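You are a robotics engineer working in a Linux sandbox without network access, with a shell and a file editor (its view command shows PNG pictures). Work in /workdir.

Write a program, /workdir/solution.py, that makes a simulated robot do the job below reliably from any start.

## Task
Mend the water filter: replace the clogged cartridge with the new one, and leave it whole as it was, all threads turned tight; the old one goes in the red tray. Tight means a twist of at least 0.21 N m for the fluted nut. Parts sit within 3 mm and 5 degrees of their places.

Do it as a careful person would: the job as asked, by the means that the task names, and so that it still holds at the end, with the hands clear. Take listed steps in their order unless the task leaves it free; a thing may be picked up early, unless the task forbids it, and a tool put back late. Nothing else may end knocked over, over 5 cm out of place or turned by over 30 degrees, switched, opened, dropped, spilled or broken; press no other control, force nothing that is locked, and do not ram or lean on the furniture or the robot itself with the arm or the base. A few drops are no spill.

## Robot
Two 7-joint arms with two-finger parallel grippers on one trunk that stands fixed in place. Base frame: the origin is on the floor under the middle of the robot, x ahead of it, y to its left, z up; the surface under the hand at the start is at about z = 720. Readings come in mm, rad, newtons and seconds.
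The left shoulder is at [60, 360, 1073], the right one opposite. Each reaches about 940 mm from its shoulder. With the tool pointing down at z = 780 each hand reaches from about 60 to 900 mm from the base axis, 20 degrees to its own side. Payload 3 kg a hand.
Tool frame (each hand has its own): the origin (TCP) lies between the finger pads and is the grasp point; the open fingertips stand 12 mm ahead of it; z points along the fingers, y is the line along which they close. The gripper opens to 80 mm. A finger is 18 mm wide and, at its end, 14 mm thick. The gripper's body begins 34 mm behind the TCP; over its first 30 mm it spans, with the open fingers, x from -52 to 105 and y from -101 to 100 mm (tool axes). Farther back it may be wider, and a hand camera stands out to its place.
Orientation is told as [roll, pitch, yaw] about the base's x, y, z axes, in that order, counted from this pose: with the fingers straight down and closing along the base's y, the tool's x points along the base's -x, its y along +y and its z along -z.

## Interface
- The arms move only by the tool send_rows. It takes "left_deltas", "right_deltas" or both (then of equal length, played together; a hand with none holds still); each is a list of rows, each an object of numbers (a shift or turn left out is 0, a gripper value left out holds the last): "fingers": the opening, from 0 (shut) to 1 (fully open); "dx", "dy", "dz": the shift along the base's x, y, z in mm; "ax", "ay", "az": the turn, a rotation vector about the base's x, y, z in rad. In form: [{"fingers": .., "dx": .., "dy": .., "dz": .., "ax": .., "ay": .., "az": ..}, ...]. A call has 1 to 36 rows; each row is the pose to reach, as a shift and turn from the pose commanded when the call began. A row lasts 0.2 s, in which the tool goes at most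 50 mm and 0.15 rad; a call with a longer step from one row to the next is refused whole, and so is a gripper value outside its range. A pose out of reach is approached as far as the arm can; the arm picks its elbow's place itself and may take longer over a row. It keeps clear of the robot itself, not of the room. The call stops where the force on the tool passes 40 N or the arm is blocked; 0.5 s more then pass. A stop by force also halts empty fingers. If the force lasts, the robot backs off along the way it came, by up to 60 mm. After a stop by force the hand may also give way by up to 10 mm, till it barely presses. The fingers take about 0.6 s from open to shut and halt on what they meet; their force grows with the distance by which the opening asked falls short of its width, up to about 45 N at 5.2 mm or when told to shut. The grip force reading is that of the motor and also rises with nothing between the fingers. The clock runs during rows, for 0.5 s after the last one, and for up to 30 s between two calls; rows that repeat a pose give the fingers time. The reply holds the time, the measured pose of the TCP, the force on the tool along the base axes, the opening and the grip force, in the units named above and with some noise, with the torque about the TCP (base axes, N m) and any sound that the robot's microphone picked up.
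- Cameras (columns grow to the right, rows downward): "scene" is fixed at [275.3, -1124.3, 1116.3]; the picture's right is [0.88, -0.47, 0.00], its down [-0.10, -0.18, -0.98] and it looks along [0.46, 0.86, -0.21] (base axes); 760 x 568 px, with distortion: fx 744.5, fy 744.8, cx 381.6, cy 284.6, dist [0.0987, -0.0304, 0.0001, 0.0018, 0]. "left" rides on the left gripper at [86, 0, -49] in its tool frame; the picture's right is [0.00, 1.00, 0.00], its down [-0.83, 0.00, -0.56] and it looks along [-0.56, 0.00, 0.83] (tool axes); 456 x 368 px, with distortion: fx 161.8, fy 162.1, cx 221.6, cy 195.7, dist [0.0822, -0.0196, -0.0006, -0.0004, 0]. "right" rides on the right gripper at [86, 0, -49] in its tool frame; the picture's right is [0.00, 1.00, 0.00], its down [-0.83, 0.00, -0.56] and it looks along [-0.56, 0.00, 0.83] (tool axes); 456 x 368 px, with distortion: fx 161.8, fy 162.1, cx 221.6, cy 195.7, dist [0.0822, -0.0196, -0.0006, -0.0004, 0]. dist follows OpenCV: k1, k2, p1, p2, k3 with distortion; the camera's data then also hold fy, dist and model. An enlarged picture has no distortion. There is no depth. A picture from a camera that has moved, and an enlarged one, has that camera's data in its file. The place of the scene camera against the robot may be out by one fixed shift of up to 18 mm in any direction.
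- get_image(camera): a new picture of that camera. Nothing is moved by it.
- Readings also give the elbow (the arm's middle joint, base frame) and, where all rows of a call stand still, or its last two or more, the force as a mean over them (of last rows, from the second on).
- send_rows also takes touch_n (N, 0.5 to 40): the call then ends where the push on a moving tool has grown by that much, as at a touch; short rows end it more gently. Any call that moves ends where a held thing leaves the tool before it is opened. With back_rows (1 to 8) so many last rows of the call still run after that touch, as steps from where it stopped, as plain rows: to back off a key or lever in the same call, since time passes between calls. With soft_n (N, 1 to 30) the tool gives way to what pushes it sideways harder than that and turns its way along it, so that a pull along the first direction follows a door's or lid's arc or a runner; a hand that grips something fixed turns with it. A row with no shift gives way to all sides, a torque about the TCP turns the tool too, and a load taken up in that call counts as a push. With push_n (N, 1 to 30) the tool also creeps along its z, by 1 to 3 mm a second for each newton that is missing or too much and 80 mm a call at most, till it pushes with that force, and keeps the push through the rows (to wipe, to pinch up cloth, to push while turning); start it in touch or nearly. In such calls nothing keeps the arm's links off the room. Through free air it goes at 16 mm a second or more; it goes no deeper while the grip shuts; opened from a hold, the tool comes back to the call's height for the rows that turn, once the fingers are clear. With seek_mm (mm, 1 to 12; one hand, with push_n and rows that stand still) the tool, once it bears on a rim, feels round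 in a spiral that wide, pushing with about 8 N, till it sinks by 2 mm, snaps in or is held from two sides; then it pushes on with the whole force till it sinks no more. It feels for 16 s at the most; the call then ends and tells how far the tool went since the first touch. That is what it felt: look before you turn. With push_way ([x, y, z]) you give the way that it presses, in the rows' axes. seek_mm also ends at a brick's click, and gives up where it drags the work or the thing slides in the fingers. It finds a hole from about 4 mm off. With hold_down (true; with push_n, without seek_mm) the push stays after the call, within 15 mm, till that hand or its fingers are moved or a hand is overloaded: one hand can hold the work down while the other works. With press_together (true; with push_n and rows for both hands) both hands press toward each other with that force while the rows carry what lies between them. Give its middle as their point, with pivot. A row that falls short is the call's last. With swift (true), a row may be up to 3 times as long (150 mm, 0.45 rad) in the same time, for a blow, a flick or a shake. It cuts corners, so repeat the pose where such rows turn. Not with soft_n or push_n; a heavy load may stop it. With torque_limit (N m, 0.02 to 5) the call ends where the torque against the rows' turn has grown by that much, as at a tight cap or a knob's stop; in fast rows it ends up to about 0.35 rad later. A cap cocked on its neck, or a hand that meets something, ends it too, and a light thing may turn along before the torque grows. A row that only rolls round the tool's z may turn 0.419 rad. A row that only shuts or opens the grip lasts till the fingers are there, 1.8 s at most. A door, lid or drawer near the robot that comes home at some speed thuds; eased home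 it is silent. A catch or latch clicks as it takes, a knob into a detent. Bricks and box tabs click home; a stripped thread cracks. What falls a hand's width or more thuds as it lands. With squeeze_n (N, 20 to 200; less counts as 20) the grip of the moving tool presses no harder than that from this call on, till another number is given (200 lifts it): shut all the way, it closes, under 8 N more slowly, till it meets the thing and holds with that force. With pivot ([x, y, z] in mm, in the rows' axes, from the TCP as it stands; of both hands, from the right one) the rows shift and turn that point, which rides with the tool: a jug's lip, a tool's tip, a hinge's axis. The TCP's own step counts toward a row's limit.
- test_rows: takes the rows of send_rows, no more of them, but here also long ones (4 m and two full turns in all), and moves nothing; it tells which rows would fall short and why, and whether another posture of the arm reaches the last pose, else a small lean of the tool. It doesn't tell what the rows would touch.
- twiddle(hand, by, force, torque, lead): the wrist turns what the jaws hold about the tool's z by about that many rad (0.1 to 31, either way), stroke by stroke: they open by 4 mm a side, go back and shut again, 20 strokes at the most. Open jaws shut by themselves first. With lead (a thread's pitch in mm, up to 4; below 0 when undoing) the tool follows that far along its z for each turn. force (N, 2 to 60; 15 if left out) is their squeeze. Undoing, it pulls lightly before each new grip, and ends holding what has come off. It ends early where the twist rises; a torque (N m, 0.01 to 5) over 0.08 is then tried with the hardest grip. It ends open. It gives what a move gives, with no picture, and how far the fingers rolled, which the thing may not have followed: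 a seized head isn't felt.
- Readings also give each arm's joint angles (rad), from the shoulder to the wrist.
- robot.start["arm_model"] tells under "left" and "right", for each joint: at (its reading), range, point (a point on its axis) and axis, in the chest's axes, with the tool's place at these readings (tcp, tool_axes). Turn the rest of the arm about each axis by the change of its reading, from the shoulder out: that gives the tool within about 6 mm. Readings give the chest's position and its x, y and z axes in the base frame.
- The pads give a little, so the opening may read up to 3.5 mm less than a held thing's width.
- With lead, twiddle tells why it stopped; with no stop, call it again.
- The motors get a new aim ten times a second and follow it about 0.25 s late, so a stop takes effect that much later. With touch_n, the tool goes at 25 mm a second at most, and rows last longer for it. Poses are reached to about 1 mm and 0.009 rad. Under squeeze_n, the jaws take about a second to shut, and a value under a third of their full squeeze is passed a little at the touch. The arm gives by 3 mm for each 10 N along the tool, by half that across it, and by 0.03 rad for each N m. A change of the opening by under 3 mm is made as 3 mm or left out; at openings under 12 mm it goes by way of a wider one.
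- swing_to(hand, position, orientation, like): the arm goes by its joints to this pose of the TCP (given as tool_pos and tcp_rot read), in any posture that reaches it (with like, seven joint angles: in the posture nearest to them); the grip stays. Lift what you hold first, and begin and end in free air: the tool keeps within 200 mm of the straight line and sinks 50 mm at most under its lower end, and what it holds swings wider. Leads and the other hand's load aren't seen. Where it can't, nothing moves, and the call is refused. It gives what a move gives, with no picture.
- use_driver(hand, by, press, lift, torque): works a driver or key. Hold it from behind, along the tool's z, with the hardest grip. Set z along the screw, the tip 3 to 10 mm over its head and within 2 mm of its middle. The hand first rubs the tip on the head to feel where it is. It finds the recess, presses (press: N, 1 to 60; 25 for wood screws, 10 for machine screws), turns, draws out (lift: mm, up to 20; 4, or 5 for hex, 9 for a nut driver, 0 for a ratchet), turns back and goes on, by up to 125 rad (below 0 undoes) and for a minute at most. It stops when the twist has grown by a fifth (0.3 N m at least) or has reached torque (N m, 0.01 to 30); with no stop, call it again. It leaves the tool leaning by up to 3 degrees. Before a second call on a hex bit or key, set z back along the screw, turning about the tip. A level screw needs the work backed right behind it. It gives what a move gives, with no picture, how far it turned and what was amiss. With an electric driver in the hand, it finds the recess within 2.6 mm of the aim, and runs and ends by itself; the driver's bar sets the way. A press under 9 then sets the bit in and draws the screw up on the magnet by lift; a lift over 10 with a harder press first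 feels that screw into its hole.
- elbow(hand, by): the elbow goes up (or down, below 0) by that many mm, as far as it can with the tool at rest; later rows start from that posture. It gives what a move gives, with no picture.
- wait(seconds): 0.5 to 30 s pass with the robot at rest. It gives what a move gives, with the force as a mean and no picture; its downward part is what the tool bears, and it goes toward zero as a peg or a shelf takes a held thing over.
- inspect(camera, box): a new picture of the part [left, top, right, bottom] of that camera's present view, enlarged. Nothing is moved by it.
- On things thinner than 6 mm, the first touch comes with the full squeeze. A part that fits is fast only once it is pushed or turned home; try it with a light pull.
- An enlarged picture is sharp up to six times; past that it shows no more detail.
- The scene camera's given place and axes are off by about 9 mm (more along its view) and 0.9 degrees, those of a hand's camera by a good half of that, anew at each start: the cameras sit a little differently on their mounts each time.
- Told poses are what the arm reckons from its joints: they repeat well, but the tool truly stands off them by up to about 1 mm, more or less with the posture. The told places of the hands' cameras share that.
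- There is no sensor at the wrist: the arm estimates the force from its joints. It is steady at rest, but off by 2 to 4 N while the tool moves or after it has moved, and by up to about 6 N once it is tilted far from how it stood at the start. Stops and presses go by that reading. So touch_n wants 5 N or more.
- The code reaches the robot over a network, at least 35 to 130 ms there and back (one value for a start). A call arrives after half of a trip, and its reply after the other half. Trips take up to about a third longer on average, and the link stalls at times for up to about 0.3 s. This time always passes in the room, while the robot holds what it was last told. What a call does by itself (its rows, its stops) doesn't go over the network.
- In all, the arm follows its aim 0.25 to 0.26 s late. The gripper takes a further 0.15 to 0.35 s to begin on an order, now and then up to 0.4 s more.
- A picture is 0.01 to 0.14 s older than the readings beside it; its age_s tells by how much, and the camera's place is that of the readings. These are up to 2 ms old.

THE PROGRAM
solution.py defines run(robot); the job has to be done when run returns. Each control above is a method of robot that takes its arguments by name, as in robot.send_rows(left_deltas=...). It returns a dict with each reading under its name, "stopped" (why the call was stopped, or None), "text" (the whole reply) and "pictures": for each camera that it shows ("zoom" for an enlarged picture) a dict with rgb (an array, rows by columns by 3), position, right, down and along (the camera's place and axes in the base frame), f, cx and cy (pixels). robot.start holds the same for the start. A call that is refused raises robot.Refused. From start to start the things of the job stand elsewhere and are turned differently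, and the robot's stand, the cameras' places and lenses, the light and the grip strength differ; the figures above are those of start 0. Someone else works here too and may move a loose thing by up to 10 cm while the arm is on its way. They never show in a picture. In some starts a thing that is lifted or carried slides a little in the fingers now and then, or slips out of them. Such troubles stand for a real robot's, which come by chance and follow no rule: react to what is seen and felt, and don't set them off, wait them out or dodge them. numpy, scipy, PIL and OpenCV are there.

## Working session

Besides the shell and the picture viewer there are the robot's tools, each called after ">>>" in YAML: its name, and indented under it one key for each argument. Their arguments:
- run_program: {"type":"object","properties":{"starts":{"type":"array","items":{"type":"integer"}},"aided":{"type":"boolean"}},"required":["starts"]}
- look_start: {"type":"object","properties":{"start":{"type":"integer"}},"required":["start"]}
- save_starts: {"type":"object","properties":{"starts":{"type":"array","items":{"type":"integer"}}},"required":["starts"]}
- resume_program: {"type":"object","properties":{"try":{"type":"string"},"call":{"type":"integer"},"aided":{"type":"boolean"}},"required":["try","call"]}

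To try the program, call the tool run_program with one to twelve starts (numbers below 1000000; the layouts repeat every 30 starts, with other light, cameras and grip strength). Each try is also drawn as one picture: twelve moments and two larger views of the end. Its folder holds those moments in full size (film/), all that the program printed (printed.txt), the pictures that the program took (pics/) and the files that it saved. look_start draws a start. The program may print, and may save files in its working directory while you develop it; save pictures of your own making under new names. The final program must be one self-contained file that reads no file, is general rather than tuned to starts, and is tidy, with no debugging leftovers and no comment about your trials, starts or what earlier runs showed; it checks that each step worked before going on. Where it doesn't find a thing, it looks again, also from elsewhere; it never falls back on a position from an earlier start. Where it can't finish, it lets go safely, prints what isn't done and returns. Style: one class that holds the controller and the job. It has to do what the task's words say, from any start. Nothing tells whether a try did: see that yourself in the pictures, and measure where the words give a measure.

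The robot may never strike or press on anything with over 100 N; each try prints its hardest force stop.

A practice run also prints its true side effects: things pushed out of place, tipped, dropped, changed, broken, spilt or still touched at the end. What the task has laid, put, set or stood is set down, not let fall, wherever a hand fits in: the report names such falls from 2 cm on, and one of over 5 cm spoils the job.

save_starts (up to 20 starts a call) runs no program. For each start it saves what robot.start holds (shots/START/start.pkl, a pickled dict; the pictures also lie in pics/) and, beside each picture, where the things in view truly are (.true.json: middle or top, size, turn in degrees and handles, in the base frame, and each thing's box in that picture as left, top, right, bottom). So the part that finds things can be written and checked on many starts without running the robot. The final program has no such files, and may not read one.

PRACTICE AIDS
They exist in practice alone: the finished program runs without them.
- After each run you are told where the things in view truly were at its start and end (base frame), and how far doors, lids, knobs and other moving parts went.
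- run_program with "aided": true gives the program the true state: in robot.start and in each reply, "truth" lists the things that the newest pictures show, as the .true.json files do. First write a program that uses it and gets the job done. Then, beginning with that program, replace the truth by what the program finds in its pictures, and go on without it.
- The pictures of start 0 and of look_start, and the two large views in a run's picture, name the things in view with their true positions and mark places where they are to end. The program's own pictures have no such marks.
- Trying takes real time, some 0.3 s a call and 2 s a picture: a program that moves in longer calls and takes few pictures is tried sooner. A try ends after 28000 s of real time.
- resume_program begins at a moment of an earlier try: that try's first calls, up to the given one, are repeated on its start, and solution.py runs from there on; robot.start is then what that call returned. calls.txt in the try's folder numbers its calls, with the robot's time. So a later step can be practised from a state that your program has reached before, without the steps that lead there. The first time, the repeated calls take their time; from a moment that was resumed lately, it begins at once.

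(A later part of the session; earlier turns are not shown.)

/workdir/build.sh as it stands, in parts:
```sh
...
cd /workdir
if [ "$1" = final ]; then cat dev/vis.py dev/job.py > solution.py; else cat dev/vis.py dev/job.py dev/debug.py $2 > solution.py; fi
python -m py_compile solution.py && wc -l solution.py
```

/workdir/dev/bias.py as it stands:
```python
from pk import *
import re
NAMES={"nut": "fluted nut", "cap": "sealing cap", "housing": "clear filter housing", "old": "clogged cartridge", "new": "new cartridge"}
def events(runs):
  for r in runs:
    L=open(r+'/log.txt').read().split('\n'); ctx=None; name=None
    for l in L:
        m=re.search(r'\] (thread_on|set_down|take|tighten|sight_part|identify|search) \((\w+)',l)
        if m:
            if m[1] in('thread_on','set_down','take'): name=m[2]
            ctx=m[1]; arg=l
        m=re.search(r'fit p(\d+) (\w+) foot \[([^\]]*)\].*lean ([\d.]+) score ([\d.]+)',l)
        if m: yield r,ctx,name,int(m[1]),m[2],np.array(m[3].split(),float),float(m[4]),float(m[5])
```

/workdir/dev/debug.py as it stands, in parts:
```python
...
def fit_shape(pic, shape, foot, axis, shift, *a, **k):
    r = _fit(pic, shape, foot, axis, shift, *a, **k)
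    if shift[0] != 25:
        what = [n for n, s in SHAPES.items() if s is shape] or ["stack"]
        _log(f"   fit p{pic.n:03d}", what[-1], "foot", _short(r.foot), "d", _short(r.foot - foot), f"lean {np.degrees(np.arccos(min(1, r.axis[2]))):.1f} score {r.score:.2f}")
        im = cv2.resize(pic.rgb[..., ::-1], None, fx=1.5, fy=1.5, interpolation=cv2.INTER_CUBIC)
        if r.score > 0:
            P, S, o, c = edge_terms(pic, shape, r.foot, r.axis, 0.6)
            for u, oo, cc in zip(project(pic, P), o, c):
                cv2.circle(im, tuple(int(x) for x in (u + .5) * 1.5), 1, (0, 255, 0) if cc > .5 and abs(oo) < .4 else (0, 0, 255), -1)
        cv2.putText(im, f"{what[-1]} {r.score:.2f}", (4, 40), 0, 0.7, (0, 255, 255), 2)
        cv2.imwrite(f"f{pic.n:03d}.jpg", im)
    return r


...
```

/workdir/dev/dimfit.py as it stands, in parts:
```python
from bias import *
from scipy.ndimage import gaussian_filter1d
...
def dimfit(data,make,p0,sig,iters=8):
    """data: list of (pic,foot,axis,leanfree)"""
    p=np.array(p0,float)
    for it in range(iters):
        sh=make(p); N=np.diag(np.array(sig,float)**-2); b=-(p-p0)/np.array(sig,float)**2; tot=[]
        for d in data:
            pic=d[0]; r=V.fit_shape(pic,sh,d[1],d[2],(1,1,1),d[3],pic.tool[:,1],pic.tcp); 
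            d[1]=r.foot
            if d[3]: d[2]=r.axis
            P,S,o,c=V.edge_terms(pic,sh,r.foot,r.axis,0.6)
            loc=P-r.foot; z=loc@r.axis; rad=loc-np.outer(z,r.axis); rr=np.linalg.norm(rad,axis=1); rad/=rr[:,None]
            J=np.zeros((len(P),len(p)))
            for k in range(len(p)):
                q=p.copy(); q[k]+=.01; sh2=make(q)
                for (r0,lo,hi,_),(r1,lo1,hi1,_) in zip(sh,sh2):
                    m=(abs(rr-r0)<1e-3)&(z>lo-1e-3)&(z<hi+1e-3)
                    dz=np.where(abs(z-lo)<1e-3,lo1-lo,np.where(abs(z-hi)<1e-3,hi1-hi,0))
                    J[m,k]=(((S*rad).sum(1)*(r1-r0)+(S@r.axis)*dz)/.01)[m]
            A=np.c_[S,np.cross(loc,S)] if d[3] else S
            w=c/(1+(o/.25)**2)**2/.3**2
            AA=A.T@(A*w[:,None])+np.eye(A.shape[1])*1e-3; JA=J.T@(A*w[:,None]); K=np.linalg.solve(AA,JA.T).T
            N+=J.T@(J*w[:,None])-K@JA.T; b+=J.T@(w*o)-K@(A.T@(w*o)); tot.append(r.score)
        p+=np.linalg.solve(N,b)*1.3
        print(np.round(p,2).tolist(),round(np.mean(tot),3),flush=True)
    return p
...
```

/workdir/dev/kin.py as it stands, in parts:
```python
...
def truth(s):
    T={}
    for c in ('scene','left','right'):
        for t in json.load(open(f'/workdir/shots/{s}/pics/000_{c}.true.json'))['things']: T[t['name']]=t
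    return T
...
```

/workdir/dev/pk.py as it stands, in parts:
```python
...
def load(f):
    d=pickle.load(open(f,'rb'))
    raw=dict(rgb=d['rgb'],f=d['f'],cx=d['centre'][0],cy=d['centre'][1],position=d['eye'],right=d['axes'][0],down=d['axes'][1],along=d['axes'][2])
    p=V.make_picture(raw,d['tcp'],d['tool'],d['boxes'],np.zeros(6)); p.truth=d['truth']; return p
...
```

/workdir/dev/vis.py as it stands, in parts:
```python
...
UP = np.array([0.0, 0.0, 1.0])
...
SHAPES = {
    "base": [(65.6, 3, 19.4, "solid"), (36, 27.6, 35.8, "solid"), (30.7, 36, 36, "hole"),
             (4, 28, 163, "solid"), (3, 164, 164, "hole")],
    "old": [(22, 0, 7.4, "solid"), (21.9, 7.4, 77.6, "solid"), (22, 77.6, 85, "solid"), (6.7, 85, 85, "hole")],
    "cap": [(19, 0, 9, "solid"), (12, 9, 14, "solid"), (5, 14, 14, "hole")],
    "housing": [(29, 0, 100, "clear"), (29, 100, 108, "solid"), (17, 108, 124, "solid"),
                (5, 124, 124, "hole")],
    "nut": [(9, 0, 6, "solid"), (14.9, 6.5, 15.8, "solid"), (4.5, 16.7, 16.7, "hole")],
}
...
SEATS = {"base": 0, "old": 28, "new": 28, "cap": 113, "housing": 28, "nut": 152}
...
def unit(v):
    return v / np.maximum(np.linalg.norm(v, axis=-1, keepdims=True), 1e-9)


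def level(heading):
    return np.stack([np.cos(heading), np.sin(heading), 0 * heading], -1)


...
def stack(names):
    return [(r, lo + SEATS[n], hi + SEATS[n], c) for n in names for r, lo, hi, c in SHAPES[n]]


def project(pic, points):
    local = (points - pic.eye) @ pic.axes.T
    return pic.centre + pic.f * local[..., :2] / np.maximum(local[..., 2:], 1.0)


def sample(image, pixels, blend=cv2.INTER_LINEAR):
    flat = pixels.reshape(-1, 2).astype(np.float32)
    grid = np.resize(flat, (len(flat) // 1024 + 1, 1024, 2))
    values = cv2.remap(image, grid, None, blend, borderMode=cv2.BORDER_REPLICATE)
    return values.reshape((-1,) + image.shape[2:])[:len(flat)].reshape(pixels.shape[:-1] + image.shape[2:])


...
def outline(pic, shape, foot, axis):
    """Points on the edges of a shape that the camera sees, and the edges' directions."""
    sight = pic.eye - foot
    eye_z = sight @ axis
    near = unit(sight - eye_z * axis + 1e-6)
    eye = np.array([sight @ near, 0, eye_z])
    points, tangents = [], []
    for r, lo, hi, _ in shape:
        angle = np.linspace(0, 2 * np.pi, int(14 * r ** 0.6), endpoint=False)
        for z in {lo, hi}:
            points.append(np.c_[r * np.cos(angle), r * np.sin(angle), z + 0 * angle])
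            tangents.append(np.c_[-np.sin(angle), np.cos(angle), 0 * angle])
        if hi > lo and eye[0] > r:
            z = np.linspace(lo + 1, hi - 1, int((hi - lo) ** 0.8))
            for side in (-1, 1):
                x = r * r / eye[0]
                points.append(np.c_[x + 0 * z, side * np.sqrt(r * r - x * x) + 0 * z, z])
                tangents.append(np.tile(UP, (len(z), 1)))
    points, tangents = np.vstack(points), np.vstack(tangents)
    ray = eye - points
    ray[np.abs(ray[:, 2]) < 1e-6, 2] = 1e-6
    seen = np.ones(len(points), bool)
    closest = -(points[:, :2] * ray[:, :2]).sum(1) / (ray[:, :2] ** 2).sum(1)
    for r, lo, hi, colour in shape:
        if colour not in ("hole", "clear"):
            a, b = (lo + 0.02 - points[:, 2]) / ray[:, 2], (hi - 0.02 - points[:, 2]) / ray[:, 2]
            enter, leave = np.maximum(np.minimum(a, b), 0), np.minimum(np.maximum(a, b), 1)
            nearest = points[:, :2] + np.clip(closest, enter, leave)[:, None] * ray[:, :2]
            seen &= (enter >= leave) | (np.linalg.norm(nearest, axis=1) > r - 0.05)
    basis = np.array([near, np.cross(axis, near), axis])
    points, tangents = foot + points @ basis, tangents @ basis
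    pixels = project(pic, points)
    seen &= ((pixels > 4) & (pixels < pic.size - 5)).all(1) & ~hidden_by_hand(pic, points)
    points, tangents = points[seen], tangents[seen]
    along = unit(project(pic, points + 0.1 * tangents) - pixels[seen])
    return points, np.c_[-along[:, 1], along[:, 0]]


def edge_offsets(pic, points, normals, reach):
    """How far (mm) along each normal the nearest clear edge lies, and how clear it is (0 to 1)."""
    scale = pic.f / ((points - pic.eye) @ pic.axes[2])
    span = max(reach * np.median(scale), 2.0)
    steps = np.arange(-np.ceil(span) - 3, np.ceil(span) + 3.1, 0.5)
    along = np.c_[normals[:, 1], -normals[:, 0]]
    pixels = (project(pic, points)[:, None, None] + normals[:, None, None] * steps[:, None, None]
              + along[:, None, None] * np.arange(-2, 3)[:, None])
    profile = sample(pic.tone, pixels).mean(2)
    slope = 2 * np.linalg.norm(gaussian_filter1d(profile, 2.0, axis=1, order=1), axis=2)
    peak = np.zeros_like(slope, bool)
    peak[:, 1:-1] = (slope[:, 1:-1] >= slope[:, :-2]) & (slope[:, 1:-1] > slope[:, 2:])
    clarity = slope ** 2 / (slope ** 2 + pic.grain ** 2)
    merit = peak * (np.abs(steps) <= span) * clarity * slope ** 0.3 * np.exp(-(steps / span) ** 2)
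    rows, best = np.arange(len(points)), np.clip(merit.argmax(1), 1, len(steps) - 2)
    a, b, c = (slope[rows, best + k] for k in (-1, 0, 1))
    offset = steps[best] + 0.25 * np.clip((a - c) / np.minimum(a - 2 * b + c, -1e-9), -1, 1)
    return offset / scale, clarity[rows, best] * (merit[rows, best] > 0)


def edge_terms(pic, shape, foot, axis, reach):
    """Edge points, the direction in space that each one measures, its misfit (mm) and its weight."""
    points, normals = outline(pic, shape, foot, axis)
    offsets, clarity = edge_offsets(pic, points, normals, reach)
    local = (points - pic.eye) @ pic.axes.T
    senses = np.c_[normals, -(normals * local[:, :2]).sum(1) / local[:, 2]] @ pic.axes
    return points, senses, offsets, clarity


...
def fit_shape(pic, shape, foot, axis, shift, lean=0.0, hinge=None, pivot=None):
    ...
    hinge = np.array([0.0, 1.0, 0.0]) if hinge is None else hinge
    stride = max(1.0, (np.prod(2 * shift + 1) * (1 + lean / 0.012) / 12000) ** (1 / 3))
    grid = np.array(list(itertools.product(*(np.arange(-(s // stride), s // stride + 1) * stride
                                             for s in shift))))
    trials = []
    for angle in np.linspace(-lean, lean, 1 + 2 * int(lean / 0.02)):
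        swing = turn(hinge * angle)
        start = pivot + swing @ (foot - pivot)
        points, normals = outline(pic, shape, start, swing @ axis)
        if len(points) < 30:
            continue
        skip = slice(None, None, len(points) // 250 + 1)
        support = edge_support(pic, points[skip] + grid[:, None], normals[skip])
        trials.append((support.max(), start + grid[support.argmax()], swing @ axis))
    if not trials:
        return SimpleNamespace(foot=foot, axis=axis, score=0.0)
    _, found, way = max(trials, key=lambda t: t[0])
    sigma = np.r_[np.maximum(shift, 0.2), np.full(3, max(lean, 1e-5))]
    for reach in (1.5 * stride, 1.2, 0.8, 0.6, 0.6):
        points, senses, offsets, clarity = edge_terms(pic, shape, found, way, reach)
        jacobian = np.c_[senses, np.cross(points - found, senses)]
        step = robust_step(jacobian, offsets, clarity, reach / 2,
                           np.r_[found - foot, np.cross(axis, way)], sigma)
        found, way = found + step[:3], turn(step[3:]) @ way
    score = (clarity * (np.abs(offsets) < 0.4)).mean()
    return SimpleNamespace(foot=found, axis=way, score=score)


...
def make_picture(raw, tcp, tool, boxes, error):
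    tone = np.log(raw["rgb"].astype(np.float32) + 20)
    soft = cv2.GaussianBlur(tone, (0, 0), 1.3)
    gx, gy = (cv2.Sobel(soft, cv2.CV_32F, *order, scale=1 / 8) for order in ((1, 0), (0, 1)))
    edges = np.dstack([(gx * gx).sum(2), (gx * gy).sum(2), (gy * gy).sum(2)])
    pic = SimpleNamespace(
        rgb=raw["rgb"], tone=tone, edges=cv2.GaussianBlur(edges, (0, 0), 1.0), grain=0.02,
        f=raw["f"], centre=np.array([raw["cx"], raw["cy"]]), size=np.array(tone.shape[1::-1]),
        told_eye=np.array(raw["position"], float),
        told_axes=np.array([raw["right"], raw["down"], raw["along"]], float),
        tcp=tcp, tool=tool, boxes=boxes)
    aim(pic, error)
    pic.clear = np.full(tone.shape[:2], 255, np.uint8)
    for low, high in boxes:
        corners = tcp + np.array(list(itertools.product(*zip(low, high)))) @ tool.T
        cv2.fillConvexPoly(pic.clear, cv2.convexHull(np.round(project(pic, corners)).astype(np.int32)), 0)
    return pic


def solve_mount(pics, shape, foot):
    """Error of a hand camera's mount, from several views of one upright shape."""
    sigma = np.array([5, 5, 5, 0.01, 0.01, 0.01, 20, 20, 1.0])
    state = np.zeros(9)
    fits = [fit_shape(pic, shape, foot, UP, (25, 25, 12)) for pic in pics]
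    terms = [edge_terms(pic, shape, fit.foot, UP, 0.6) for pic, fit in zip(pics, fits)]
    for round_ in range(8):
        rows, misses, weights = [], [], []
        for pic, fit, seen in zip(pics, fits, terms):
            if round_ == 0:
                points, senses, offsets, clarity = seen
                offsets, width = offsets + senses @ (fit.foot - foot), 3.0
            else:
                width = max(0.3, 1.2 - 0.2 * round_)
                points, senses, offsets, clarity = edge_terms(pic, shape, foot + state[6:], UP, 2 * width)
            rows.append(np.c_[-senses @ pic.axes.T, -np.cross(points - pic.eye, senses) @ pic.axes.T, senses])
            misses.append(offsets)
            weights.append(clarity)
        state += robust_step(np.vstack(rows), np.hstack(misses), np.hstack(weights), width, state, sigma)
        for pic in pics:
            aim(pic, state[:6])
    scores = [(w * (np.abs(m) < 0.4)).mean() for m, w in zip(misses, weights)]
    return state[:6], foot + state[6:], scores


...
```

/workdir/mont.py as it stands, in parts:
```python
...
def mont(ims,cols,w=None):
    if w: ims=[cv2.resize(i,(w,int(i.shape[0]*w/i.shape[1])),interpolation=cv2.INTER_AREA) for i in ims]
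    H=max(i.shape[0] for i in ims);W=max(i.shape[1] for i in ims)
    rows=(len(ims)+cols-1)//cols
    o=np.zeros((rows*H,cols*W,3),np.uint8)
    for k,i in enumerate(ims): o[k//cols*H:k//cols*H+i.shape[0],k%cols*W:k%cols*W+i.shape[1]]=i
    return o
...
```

View /tmp/a.png

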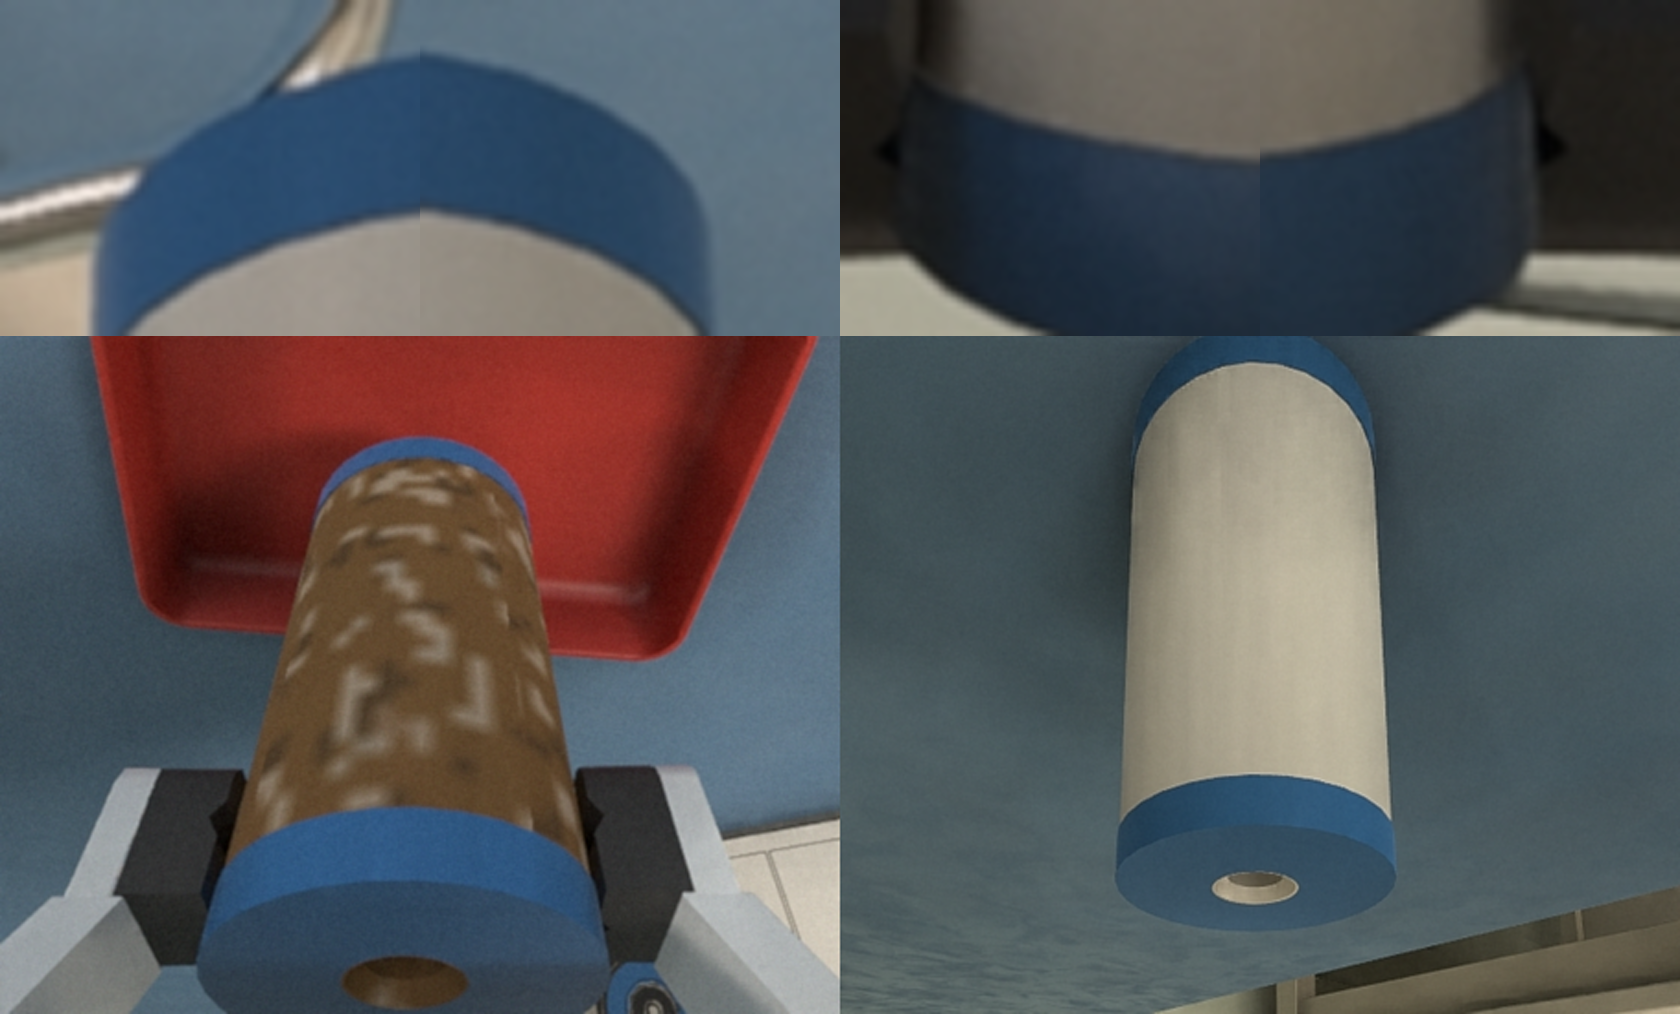

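```bash
cd /workdir/dev; cat > cons.py <<'EOF'
from dimfit import *
np.set_printoptions(precision=2)
E=list(events(sorted(glob.glob('/workdir/runs/013_*'))))
SH=V.SHAPES
SH['old'][:]=[(22.3,0,7.35,'solid'),(22,7.35,77.65,'solid'),(22.3,77.65,85,'solid'),(7,85,85,'hole')]
nuts={'old':list(SH['nut']),
 'a':[(9.27,0,6,'solid'),(14.7,6.2,15.4,'solid'),(13.76,17,17,'hole'),(5,17,17,'hole')],
 'b':[(9.27,0,6,'solid'),(14.3,6.2,15.4,'mask'),(13.76,17,17,'hole'),(5,17,17,'hole')],
 'c':[(9.2,0,6,'solid'),(14.5,6.2,15.4,'solid'),(13.7,17,17,'hole'),(5,17,17,'hole')]}
def radial(p,d):
    a=V.unit(np.r_[p.tool[:2,0]*-1,0]) if abs(p.tool[2,0])<.9 else None
    return np.array([d@a,d@np.cross(V.UP,a),d[2]])
from collections import defaultdict
R=defaultdict(list); last=None
for r,ctx,name,n,kind,foot,lean,sc in E:
    if sc<.5 or ctx in('identify','search'): continue
    if kind=='stack': last=(r,n,foot); continue
    if kind not in sys.argv[1:]: continue
    p=load(f'{r}/p{n:03d}.pkl'); pitch=round(np.degrees(np.arccos(-p.tool[2,2]))/10)*10
    inhand=np.linalg.norm((foot-p.tcp)[:2])<8 and foot[2]>760 and last[1]==n-1 and foot[2]>890 or 760<foot[2]<775
    for tag,sh in (nuts.items() if kind=='nut' else [('',SH[kind])]):
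        if tag=='b': continue
        if inhand:
            if lean>2.1: continue
            f=V.fit_shape(p,sh,foot,V.UP,(2,2,2),.06,p.tool[:,1],p.tcp); R[kind,tag,'hand',pitch].append(np.r_[np.degrees(radial(p,f.axis)[:2]),(f.foot-p.tcp)@p.tool,f.score])
        else:
            f=V.fit_shape(p,sh,foot,V.UP,(2,2,2))
            if last[0]==r and last[1]==n-1 and foot[2]>740:
                R[kind,tag,'rod',pitch].append(np.r_[radial(p,f.foot-last[2]-V.SEATS[kind]*V.UP),f.score])
            elif foot[2]<723: R[kind,tag,'table',pitch].append([f.foot[2]-720,f.score])
for k in sorted(R): print(k,len(R[k]),np.median(R[k],0),np.std(R[k],0))
EOF
(python cons.py nut > /tmp/c1.txt &) ; python cons.py new cap housing; sleep 5; cat /tmp/c1.txt
```

```text
/workdir/dev/cons.py:19: RuntimeWarning: invalid value encountered in arccos
  p=load(f'{r}/p{n:03d}.pkl'); pitch=round(np.degrees(np.arccos(-p.tool[2,2]))/10)*10
Traceback (most recent call last):
  File "/workdir/dev/cons.py", line 19, in <module>
    p=load(f'{r}/p{n:03d}.pkl'); pitch=round(np.degrees(np.arccos(-p.tool[2,2]))/10)*10
                                       ~~~~~^^^^^^^^^^^^^^^^^^^^^^^^^^^^^^^^^^^^^^^^
ValueError: cannot convert float NaN to integer
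/workdir/dev/cons.py:19: RuntimeWarning: invalid value encountered in arccos
  p=load(f'{r}/p{n:03d}.pkl'); pitch=round(np.degrees(np.arccos(-p.tool[2,2]))/10)*10
Traceback (most recent call last):
  File "/workdir/dev/cons.py", line 19, in <module>
    p=load(f'{r}/p{n:03d}.pkl'); pitch=round(np.degrees(np.arccos(-p.tool[2,2]))/10)*10
                                       ~~~~~^^^^^^^^^^^^^^^^^^^^^^^^^^^^^^^^^^^^^^^^
ValueError: cannot convert float NaN to integer
```

```bash
cd /workdir/dev; sed -i 's/np.arccos(-p.tool\[2,2\])/np.arccos(min(1,-p.tool[2,2]))/' cons.py; (python cons.py nut > /tmp/c1.txt &) ; python cons.py new cap housing; sleep 5; cat /tmp/c1.txt
```

```text
('cap', '', 'hand', 0) 18 [-0.17  0.09 -0.12 -0.15 21.91  0.95] [0.23 0.14 0.41 0.31 0.38 0.02]
('cap', '', 'rod', 0) 19 [0.07 0.1  0.14 0.86] [0.31 0.21 0.33 0.02]
('cap', '', 'table', 0) 19 [0.19 0.89] [0.57 0.02]
('housing', '', 'hand', 0) 17 [  0.04  -0.01  -0.26  -0.23 121.22   0.74] [0.58 0.28 0.9  0.47 0.58 0.05]
('housing', '', 'hand', 10) 4 [  0.15  -0.17  20.06   0.27 121.35   0.76] [0.55 0.15 0.85 0.77 0.58 0.04]
('housing', '', 'rod', 0) 16 [-0.08  0.08  0.07  0.8 ] [0.16 0.09 0.21 0.03]
('housing', '', 'rod', 10) 4 [-0.12  0.03  0.19  0.76] [0.22 0.06 0.12 0.01]
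('housing', '', 'table', 0) 23 [0.14 0.74] [0.5  0.03]
('housing', '', 'table', 10) 4 [-0.11  0.72] [0.6  0.03]
('new', '', 'hand', 0) 2 [-0.02 -0.08 -0.11 -0.62 74.76  0.93] [0.08 0.16 0.2  0.07 0.24 0.01]
('new', '', 'hand', 30) 1 [ 2.83 -0.42 31.03 -0.55 72.34  0.85] [0. 0. 0. 0. 0. 0.]
('new', '', 'hand', 40) 18 [ 0.41 -0.06 48.05  0.14 60.76  0.96] [0.64 0.34 2.27 0.47 1.98 0.01]
('new', '', 'hand', 50) 8 [ 0.6   0.   52.24  0.02 56.94  0.95] [0.51 0.12 0.85 0.39 1.14 0.01]
('new', '', 'rod', 40) 14 [0.12 0.05 0.14 0.92] [0.71 0.17 0.45 0.02]
('new', '', 'rod', 50) 4 [0.03 0.19 0.22 0.93] [0.52 0.18 0.15 0.01]
('new', '', 'table', 0) 10 [-0.09  0.91] [0.33 0.02]
('new', '', 'table', 10) 1 [0.49 0.94] [0. 0.]
('new', '', 'table', 20) 2 [0.55 0.93] [0.16 0.  ]
('new', '', 'table', 30) 1 [0.33 0.93] [0. 0.]
('new', '', 'table', 40) 9 [0.52 0.94] [0.59 0.01]
('new', '', 'table', 50) 2 [-0.03  0.92] [0.05 0.03]
('nut', 'a', 'hand', 0) 23 [ 0.22  0.04 -0.69 -0.17 15.57  0.8 ] [1.47 0.32 0.98 0.37 0.65 0.02]
('nut', 'a', 'rod', 0) 30 [-0.89  0.29  1.08  0.84] [0.41 0.28 0.67 0.02]
('nut', 'a', 'table', 0) 28 [0.63 0.81] [0.46 0.02]
('nut', 'c', 'hand', 0) 23 [ 0.26  0.05 -0.45 -0.12 15.44  0.79] [1.31 0.33 0.87 0.36 0.51 0.02]
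('nut', 'c', 'rod', 0) 30 [-1.05  0.26  1.3   0.78] [0.35 0.29 0.63 0.02]
('nut', 'c', 'table', 0) 28 [0.84 0.77] [0.47 0.03]
('nut', 'old', 'hand', 0) 23 [-1.16  0.1   0.27 -0.07 14.81  0.82] [1.04 0.25 0.88 0.38 0.51 0.04]
('nut', 'old', 'rod', 0) 30 [-1.13  0.3   1.05  0.82] [0.42 0.36 0.67 0.02]
('nut', 'old', 'table', 0) 28 [0.97 0.81] [0.38 0.02]
```

```bash
cd /workdir/dev; cat > nutfit.py <<'EOF'
from dimfit import *
np.set_printoptions(precision=2)
E=list(events(sorted(glob.glob('/workdir/runs/013_*'))))
data=[]; last=None
for r,ctx,name,n,kind,foot,lean,sc in E:
    if kind=='stack': last=(r,n,foot); continue
    if kind!='nut' or sc<.6 or ctx in('identify','search'): continue
    p=load(f'{r}/p{n:03d}.pkl')
    if last and last[0]==r and last[1]==n-1 and 870<foot[2]<873.6 and n<60+200*('18' in r): data.append((p,last[2]+152*V.UP,'rod'))
    elif foot[2]<723: 
        f=V.fit_shape(p,V.SHAPES['nut'],np.r_[foot[:2],720.1],V.UP,(3,3,0.0)); data.append((p,f.foot,'table'))
    elif (foot[2]>890 or 760<foot[2]<775) and lean<2.1 and n<260: 
        f=V.fit_shape(p,[(9.27,0,6,'solid'),(14.7,6.2,15.4,'solid'),(13.76,17,17,'hole'),(5,17,17,'hole')],foot,V.UP,(2,2,2)); data.append((p,f.foot,'hand'))
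# unwrap the mean picture round the nut: intensity vs (r,z) on the near side and r on the top plane
out=[]
for kind in('rod','table','hand'):
    ims=[]
    for p,foot,k in data:
        if k!=kind: continue
        eye=p.eye-foot; a0=np.arctan2(eye[1],eye[0])
        # virtual camera: plane through the nut's axis point z=17, horizontal
        u,v=np.meshgrid(np.linspace(-20,20,500),np.linspace(-32,18,625))
        P=foot+17*V.UP+u[...,None]*V.level(a0+np.pi/2)-v[...,None]*V.level(a0)
        ims.append(V.sample(p.rgb.astype(np.float32),V.project(p,P)))
    im=np.clip((np.mean(ims,0)/255)**.6*300,0,255).astype(np.uint8)[...,::-1].copy()
    for r in(5,13.76,15):
        for a in np.radians(np.arange(0,360,10)): cv2.circle(im,(int(250+12.5*r*np.cos(a)),int(400+12.5*r*np.sin(a))),1,(0,255,0),-1)
    out.append(im); print(kind,len(ims))
cv2.imwrite('/tmp/a.png',np.hstack(out))
pickle.dump([(dict(vars(p)),f,k) for p,f,k in data[:0]],open('/tmp/nut.pkl','wb'))
EOF
python nutfit.py
```

```text
rod 9
table 28
hand 13
```

View /tmp/a.png

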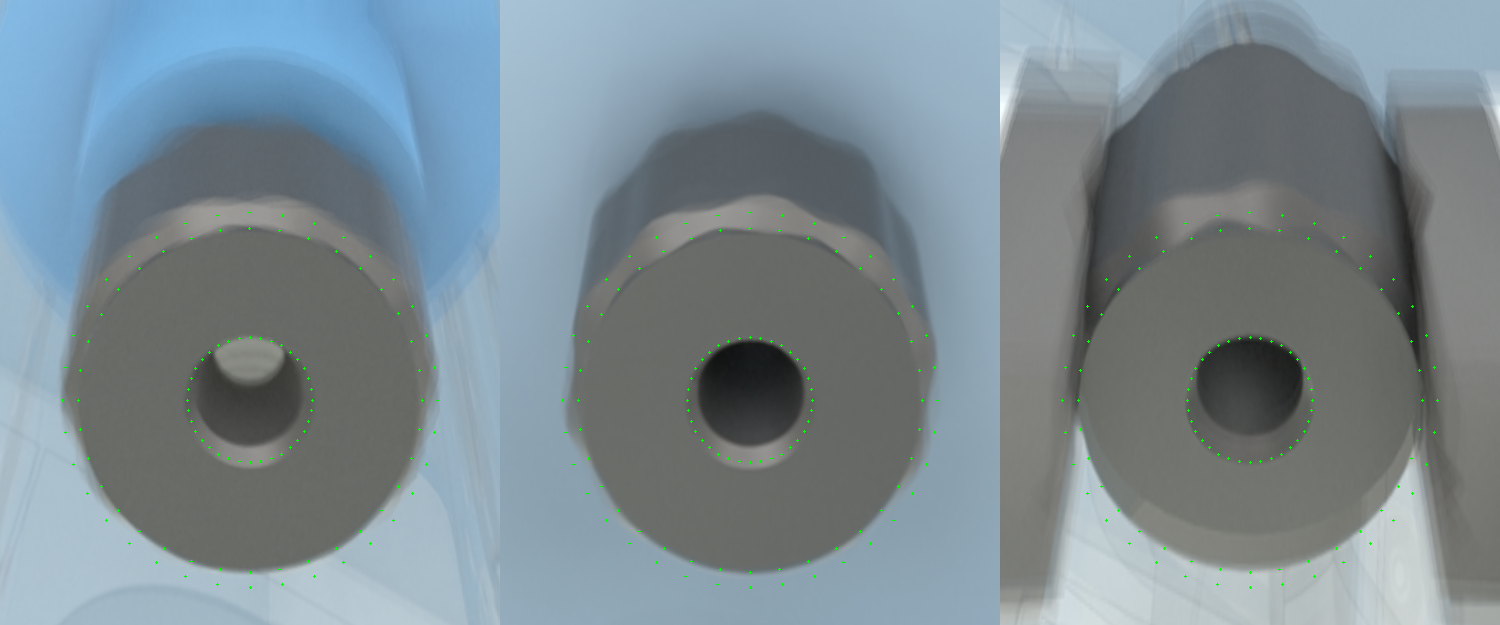

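```bash
cd /workdir/dev; python - <<'EOF'
s=open('vis.py').read()
s=s.replace('''    "old": [(22, 0, 7.4, "solid"), (21.9, 7.4, 77.6, "solid"), (22, 77.6, 85, "solid"), (6.7, 85, 85, "hole")],''','''    "old": [(22.3, 0, 7.35, "solid"), (22, 7.35, 77.65, "solid"), (22.3, 77.65, 85, "solid"), (7, 85, 85, "hole")],''')
s=s.replace('''    "nut": [(9, 0, 6, "solid"), (14.9, 6.5, 15.8, "solid"), (4.5, 16.7, 16.7, "hole")],''','''    "nut": [(9.2, 0, 6, "solid"), (14.8, 6.2, 15.4, "fluted"), (13.76, 17, 17, "hole"), (5.2, 17, 17, "hole")],''')
s=s.replace('''    points, tangents = [], []
    for r, lo, hi, _ in shape:''','''    points, tangents, trust = [], [], []
    for r, lo, hi, kind in shape:''')
s=s.replace('''                tangents.append(np.tile(UP, (len(z), 1)))
''','''                tangents.append(np.tile(UP, (len(z), 1)))
        trust += [0.03 if kind == "fluted" else 1.0] * (sum(map(len, points)) - len(trust))
''')
s=s.replace('''    for r, lo, hi, colour in shape:
        if colour not in ("hole", "clear"):''','''    for r, lo, hi, kind in shape:
        if kind not in ("hole", "clear"):''')
s=s.replace('''    return points, np.c_[-along[:, 1], along[:, 0]]
''','''    return points, np.c_[-along[:, 1], along[:, 0]], np.array(trust)[seen]
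''')
s=s.replace('''    """Points on the edges of a shape that the camera sees, and the edges' directions."""''','''    """Points on the edges of a shape that the camera sees, the edges' normals, and how exact each edge is."""''')
s=s.replace('''    profile = sample(pic.tone, pixels).mean(2)
''','''    profile = sample(pic.tone, pixels).mean(2)
    profile /= profile.mean(1, keepdims=True)
''')
s=s.replace('''    points, normals = outline(pic, shape, foot, axis)
    offsets, clarity = edge_offsets(pic, points, normals, reach)''','''    points, normals, trust = outline(pic, shape, foot, axis)
    offsets, clarity = edge_offsets(pic, points, normals, reach)''')
s=s.replace('''    return points, senses, offsets, clarity
''','''    return points, senses, offsets, clarity * trust, (clarity * (np.abs(offsets) < 0.4)) @ trust / trust.sum()
''')
s=s.replace('''the direction in space that each one measures, its misfit (mm) and its weight."""''','''the direction in space that each one measures, its misfit (mm) and weight, and a score."""''')
s=s.replace('''        points, normals = outline(pic, shape, start, swing @ axis)''','''        points, normals, _ = outline(pic, shape, start, swing @ axis)''')
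s=s.replace('''        points, senses, offsets, clarity = edge_terms(pic, shape, found, way, reach)''','''        points, senses, offsets, clarity, score = edge_terms(pic, shape, found, way, reach)''')
s=s.replace('''    score = (clarity * (np.abs(offsets) < 0.4)).mean()
''','')
s=s.replace('''    tone = np.log(raw["rgb"].astype(np.float32) + 20)
    soft = cv2.GaussianBlur(tone, (0, 0), 1.3)''','''    tone = raw["rgb"].astype(np.float32) + 20
    soft = cv2.GaussianBlur(np.log(tone), (0, 0), 1.3)''')
s=s.replace('''        rows, misses, weights = [], [], []
''','''        rows, misses, weights, scores = [], [], [], []
''')
s=s.replace('''                points, senses, offsets, clarity = seen''','''                points, senses, offsets, clarity, score = seen''')
s=s.replace('''                points, senses, offsets, clarity = edge_terms(pic, shape, foot + state[6:], UP, 2 * width)''','''                points, senses, offsets, clarity, score = edge_terms(pic, shape, foot + state[6:], UP, 2 * width)''')
s=s.replace('''            weights.append(clarity)
''','''            weights.append(clarity)
            scores.append(score)
''')
s=s.replace('''    scores = [(w * (np.abs(m) < 0.4)).mean() for m, w in zip(misses, weights)]
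''','')
open('vis.py','w').write(s)
d=open('debug.py').read().replace("P, S, o, c = edge_terms","P, S, o, c, _ = edge_terms").replace("if cc > .5 and","if cc > .015 and")
open('debug.py','w').write(d)
c=open('cons.py').read().replace('from dimfit import *','from bias import *')
a=c.index("SH['old']"); b=c.index('def radial')
c=c[:a]+"""nuts={'a':SH['nut'],'c':[(9.0,0,6,'solid')]+SH['nut'][1:],'d':SH['nut']+[(4.3,16.1,16.1,'hole')],'e':SH['nut'][:2]+[(13.7,17,17,'hole'),(5.2,17,17,'hole')]}
"""+c[b:]
open('cons.py','w').write(c)
EOF
python cons.py nut
```

```text
('nut', 'a', 'hand', 0) 23 [ 0.79  0.02 -0.7  -0.18 15.59  0.93] [1.09 0.29 0.91 0.37 0.52 0.02]
('nut', 'a', 'rod', 0) 30 [-0.19  0.23  0.31  0.91] [0.3  0.26 0.57 0.01]
('nut', 'a', 'table', 0) 28 [-0.06  0.88] [0.35 0.02]
('nut', 'c', 'hand', 0) 23 [ 0.98 -0.   -0.2  -0.16 15.39  0.93] [1.08 0.3  0.92 0.37 0.53 0.02]
('nut', 'c', 'rod', 0) 30 [-0.19  0.23  0.31  0.91] [0.3  0.26 0.57 0.01]
('nut', 'c', 'table', 0) 28 [-0.06  0.88] [0.34 0.02]
('nut', 'd', 'hand', 0) 23 [ 0.9   0.01 -0.59 -0.18 15.51  0.94] [1.07 0.28 0.92 0.37 0.53 0.02]
('nut', 'd', 'rod', 0) 30 [-0.12  0.22  0.3   0.92] [0.3  0.26 0.58 0.01]
('nut', 'd', 'table', 0) 28 [-0.2   0.91] [0.35 0.01]
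('nut', 'e', 'hand', 0) 23 [ 0.66  0.03 -0.66 -0.17 15.52  0.94] [1.09 0.29 0.91 0.37 0.52 0.02]
('nut', 'e', 'rod', 0) 30 [-0.41  0.23  0.57  0.91] [0.3  0.26 0.57 0.01]
('nut', 'e', 'table', 0) 28 [0.17 0.88] [0.35 0.02]
```

```bash
cd /workdir/dev; sed -i "s/^G\['edge_offsets'\]=.*//; s/P,S,o,c=V.edge_terms/P,S,o,c,_=V.edge_terms/" dimfit.py; python - <<'EOF'
from dimfit import *
np.set_printoptions(precision=2)
E=list(events(sorted(glob.glob('/workdir/runs/013_*'))))
data=[]
for r,ctx,name,n,kind,foot,lean,sc in E:
    if kind=='nut' and sc>.7 and (foot[2]>890 or 760<foot[2]<775):
        p=load(f'{r}/p{n:03d}.pkl')
        if p.truth['fluted nut'][1]==0: data.append([p,foot,V.UP.copy(),0])
print(len(data))
mk=lambda p:[(p[0],p[1],6,'solid'),(14.8,6.2,15.4,'fluted'),(13.76,17,17,'hole'),(p[2],17.001,17.001,'hole'),(p[3],p[4],p[4],'hole')]
p=dimfit(data,mk,[9.2,0,5.2,4.3,16.1],[.5]*5,5)
for d in data:
    f=V.fit_shape(d[0],mk(p),d[1],V.UP,(2,2,2),.06,d[0].tool[:,1],d[0].tcp); print(np.degrees(f.axis@d[0].tool)[:2],(f.foot-d[0].tcp)@d[0].tool,(d[1]-d[0].tcp)@d[0].tool,round(f.score,2))
EOF
```

```text
10
[9.26, -0.06, 5.19, 4.33, 16.28] 0.937
[9.28, -0.04, 5.19, 4.29, 16.27] 0.946
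[9.27, -0.06, 5.19, 4.29, 16.28] 0.947
[9.26, -0.07, 5.19, 4.28, 16.28] 0.947
[9.25, -0.07, 5.19, 4.28, 16.29] 0.947
[0.03 0.08] [-2.03 -0.54 16.35] [-2.2  -0.55 16.42] 0.95
[ 0.05 -0.17] [-2.22 -0.7  16.31] [-1.99 -0.74 16.22] 0.97
[ 0.21 -0.03] [-1.63  0.15 16.24] [-1.48  0.17 16.17] 0.94
[0.08 0.02] [-1.89 -0.44 16.25] [-1.76 -0.43 16.2 ] 0.97
[ 0.13 -0.32] [-0.86 -0.37 16.1 ] [-0.85 -0.37 16.09] 0.96
[0.05 0.24] [-1.91  0.35 15.76] [-1.81  0.41 15.72] 0.94
[-0.98  0.09] [ 0.34 -0.27 15.28] [ 0.31 -0.25 15.29] 0.94
[ 0.06 -0.33] [-1.01  0.78 14.29] [-0.94  0.7  14.26] 0.95
[0.11 0.13] [-1.32  0.68 15.51] [-1.32  0.69 15.5 ] 0.94
[-0.    0.09] [-2.1  -0.07 16.61] [-2.29 -0.04 16.69] 0.93
```

```bash
cd /workdir/dev; sed -i 's/"nut": \[(9.2, 0, 6, "solid"), (14.8, 6.2, 15.4, "fluted"), (13.76, 17, 17, "hole"), (5.2, 17, 17, "hole")\],/"nut": [(9.25, 0, 6, "solid"), (14.8, 6.2, 15.4, "fluted"), (13.76, 17, 17, "hole"), (5.2, 17, 17, "hole"),\n            (4.3, 16.3, 16.3, "hole")],/' vis.py; cat > basefit.py <<'EOF'
from dimfit import *
np.set_printoptions(precision=2)
E=list(events(sorted(glob.glob('/workdir/runs/013_*'))))
data=[];bare=[]
for k,(r,ctx,name,n,kind,foot,lean,sc) in enumerate(E[:-1]):
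    if kind=='stack' and sc>.5:
        nx=E[k+1]
        if nx[3]==n+1 and ((nx[4]=='new' and nx[5][2]<752) or (nx[4]=='cap' and nx[5][2]>890)): data.append([load(f'{r}/p{n:03d}.pkl'),foot,V.UP.copy(),0])
        if nx[3]==n+1 and nx[4]=='new' and nx[5][2]>890: bare.append([load(f'{r}/p{n:03d}.pkl'),foot,V.UP.copy(),0])
print(len(data),len(bare))
base=lambda p:[(p[0],p[1],p[2],'solid'),(p[3],p[4],p[5],'solid'),(p[6],p[7],p[7],'hole'),(4.001,28,p[8],'solid'),(p[9],164,164,'hole')]
mk=lambda p:base(p)+V.stack(['old'])
p=dimfit(data,mk,[65.6,3,19.4,36,27.6,35.8,30.7,36,163,3],[1]*10,6)
ims=[]
for d,sh in [(d,mk(p)) for d in data[::6][:3]]+[(d,base(p)) for d in bare[::5][:3]]:
    pic=d[0]; f=V.fit_shape(pic,sh,d[1],V.UP,(2,2,1)); im=cv2.resize(pic.rgb[...,::-1],None,fx=1.3,fy=1.3,interpolation=cv2.INTER_CUBIC)
    P,S,o,c,_=V.edge_terms(pic,sh,f.foot,V.UP,.6)
    for u,oo,cc in zip(V.project(pic,P),o,c): cv2.circle(im,tuple(int(x) for x in (u+.5)*1.3),1,(0,255,0) if cc>.5 and abs(oo)<.4 else (0,0,255),-1)
    ims.append(im)
cv2.imwrite('/tmp/a.png',mont(ims,3))
EOF
python basefit.py
```

```text
28 19
[65.56, 3.07, 19.4, 35.96, 28.03, 35.81, 30.72, 36.02, 162.92, 2.99] 0.706
[65.52, 3.06, 19.4, 35.92, 28.15, 35.85, 30.74, 36.02, 162.85, 2.98] 0.712
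[65.49, 3.02, 19.42, 35.9, 28.2, 35.87, 30.76, 36.01, 162.77, 2.97] 0.715
[65.46, 3.01, 19.45, 35.89, 28.24, 35.89, 30.81, 36.09, 162.72, 2.96] 0.719
[65.44, 3.0, 19.48, 35.88, 28.26, 35.91, 30.88, 36.24, 162.68, 2.96] 0.717
[65.42, 2.99, 19.49, 35.87, 28.27, 35.92, 30.99, 36.49, 162.64, 2.95] 0.718
```

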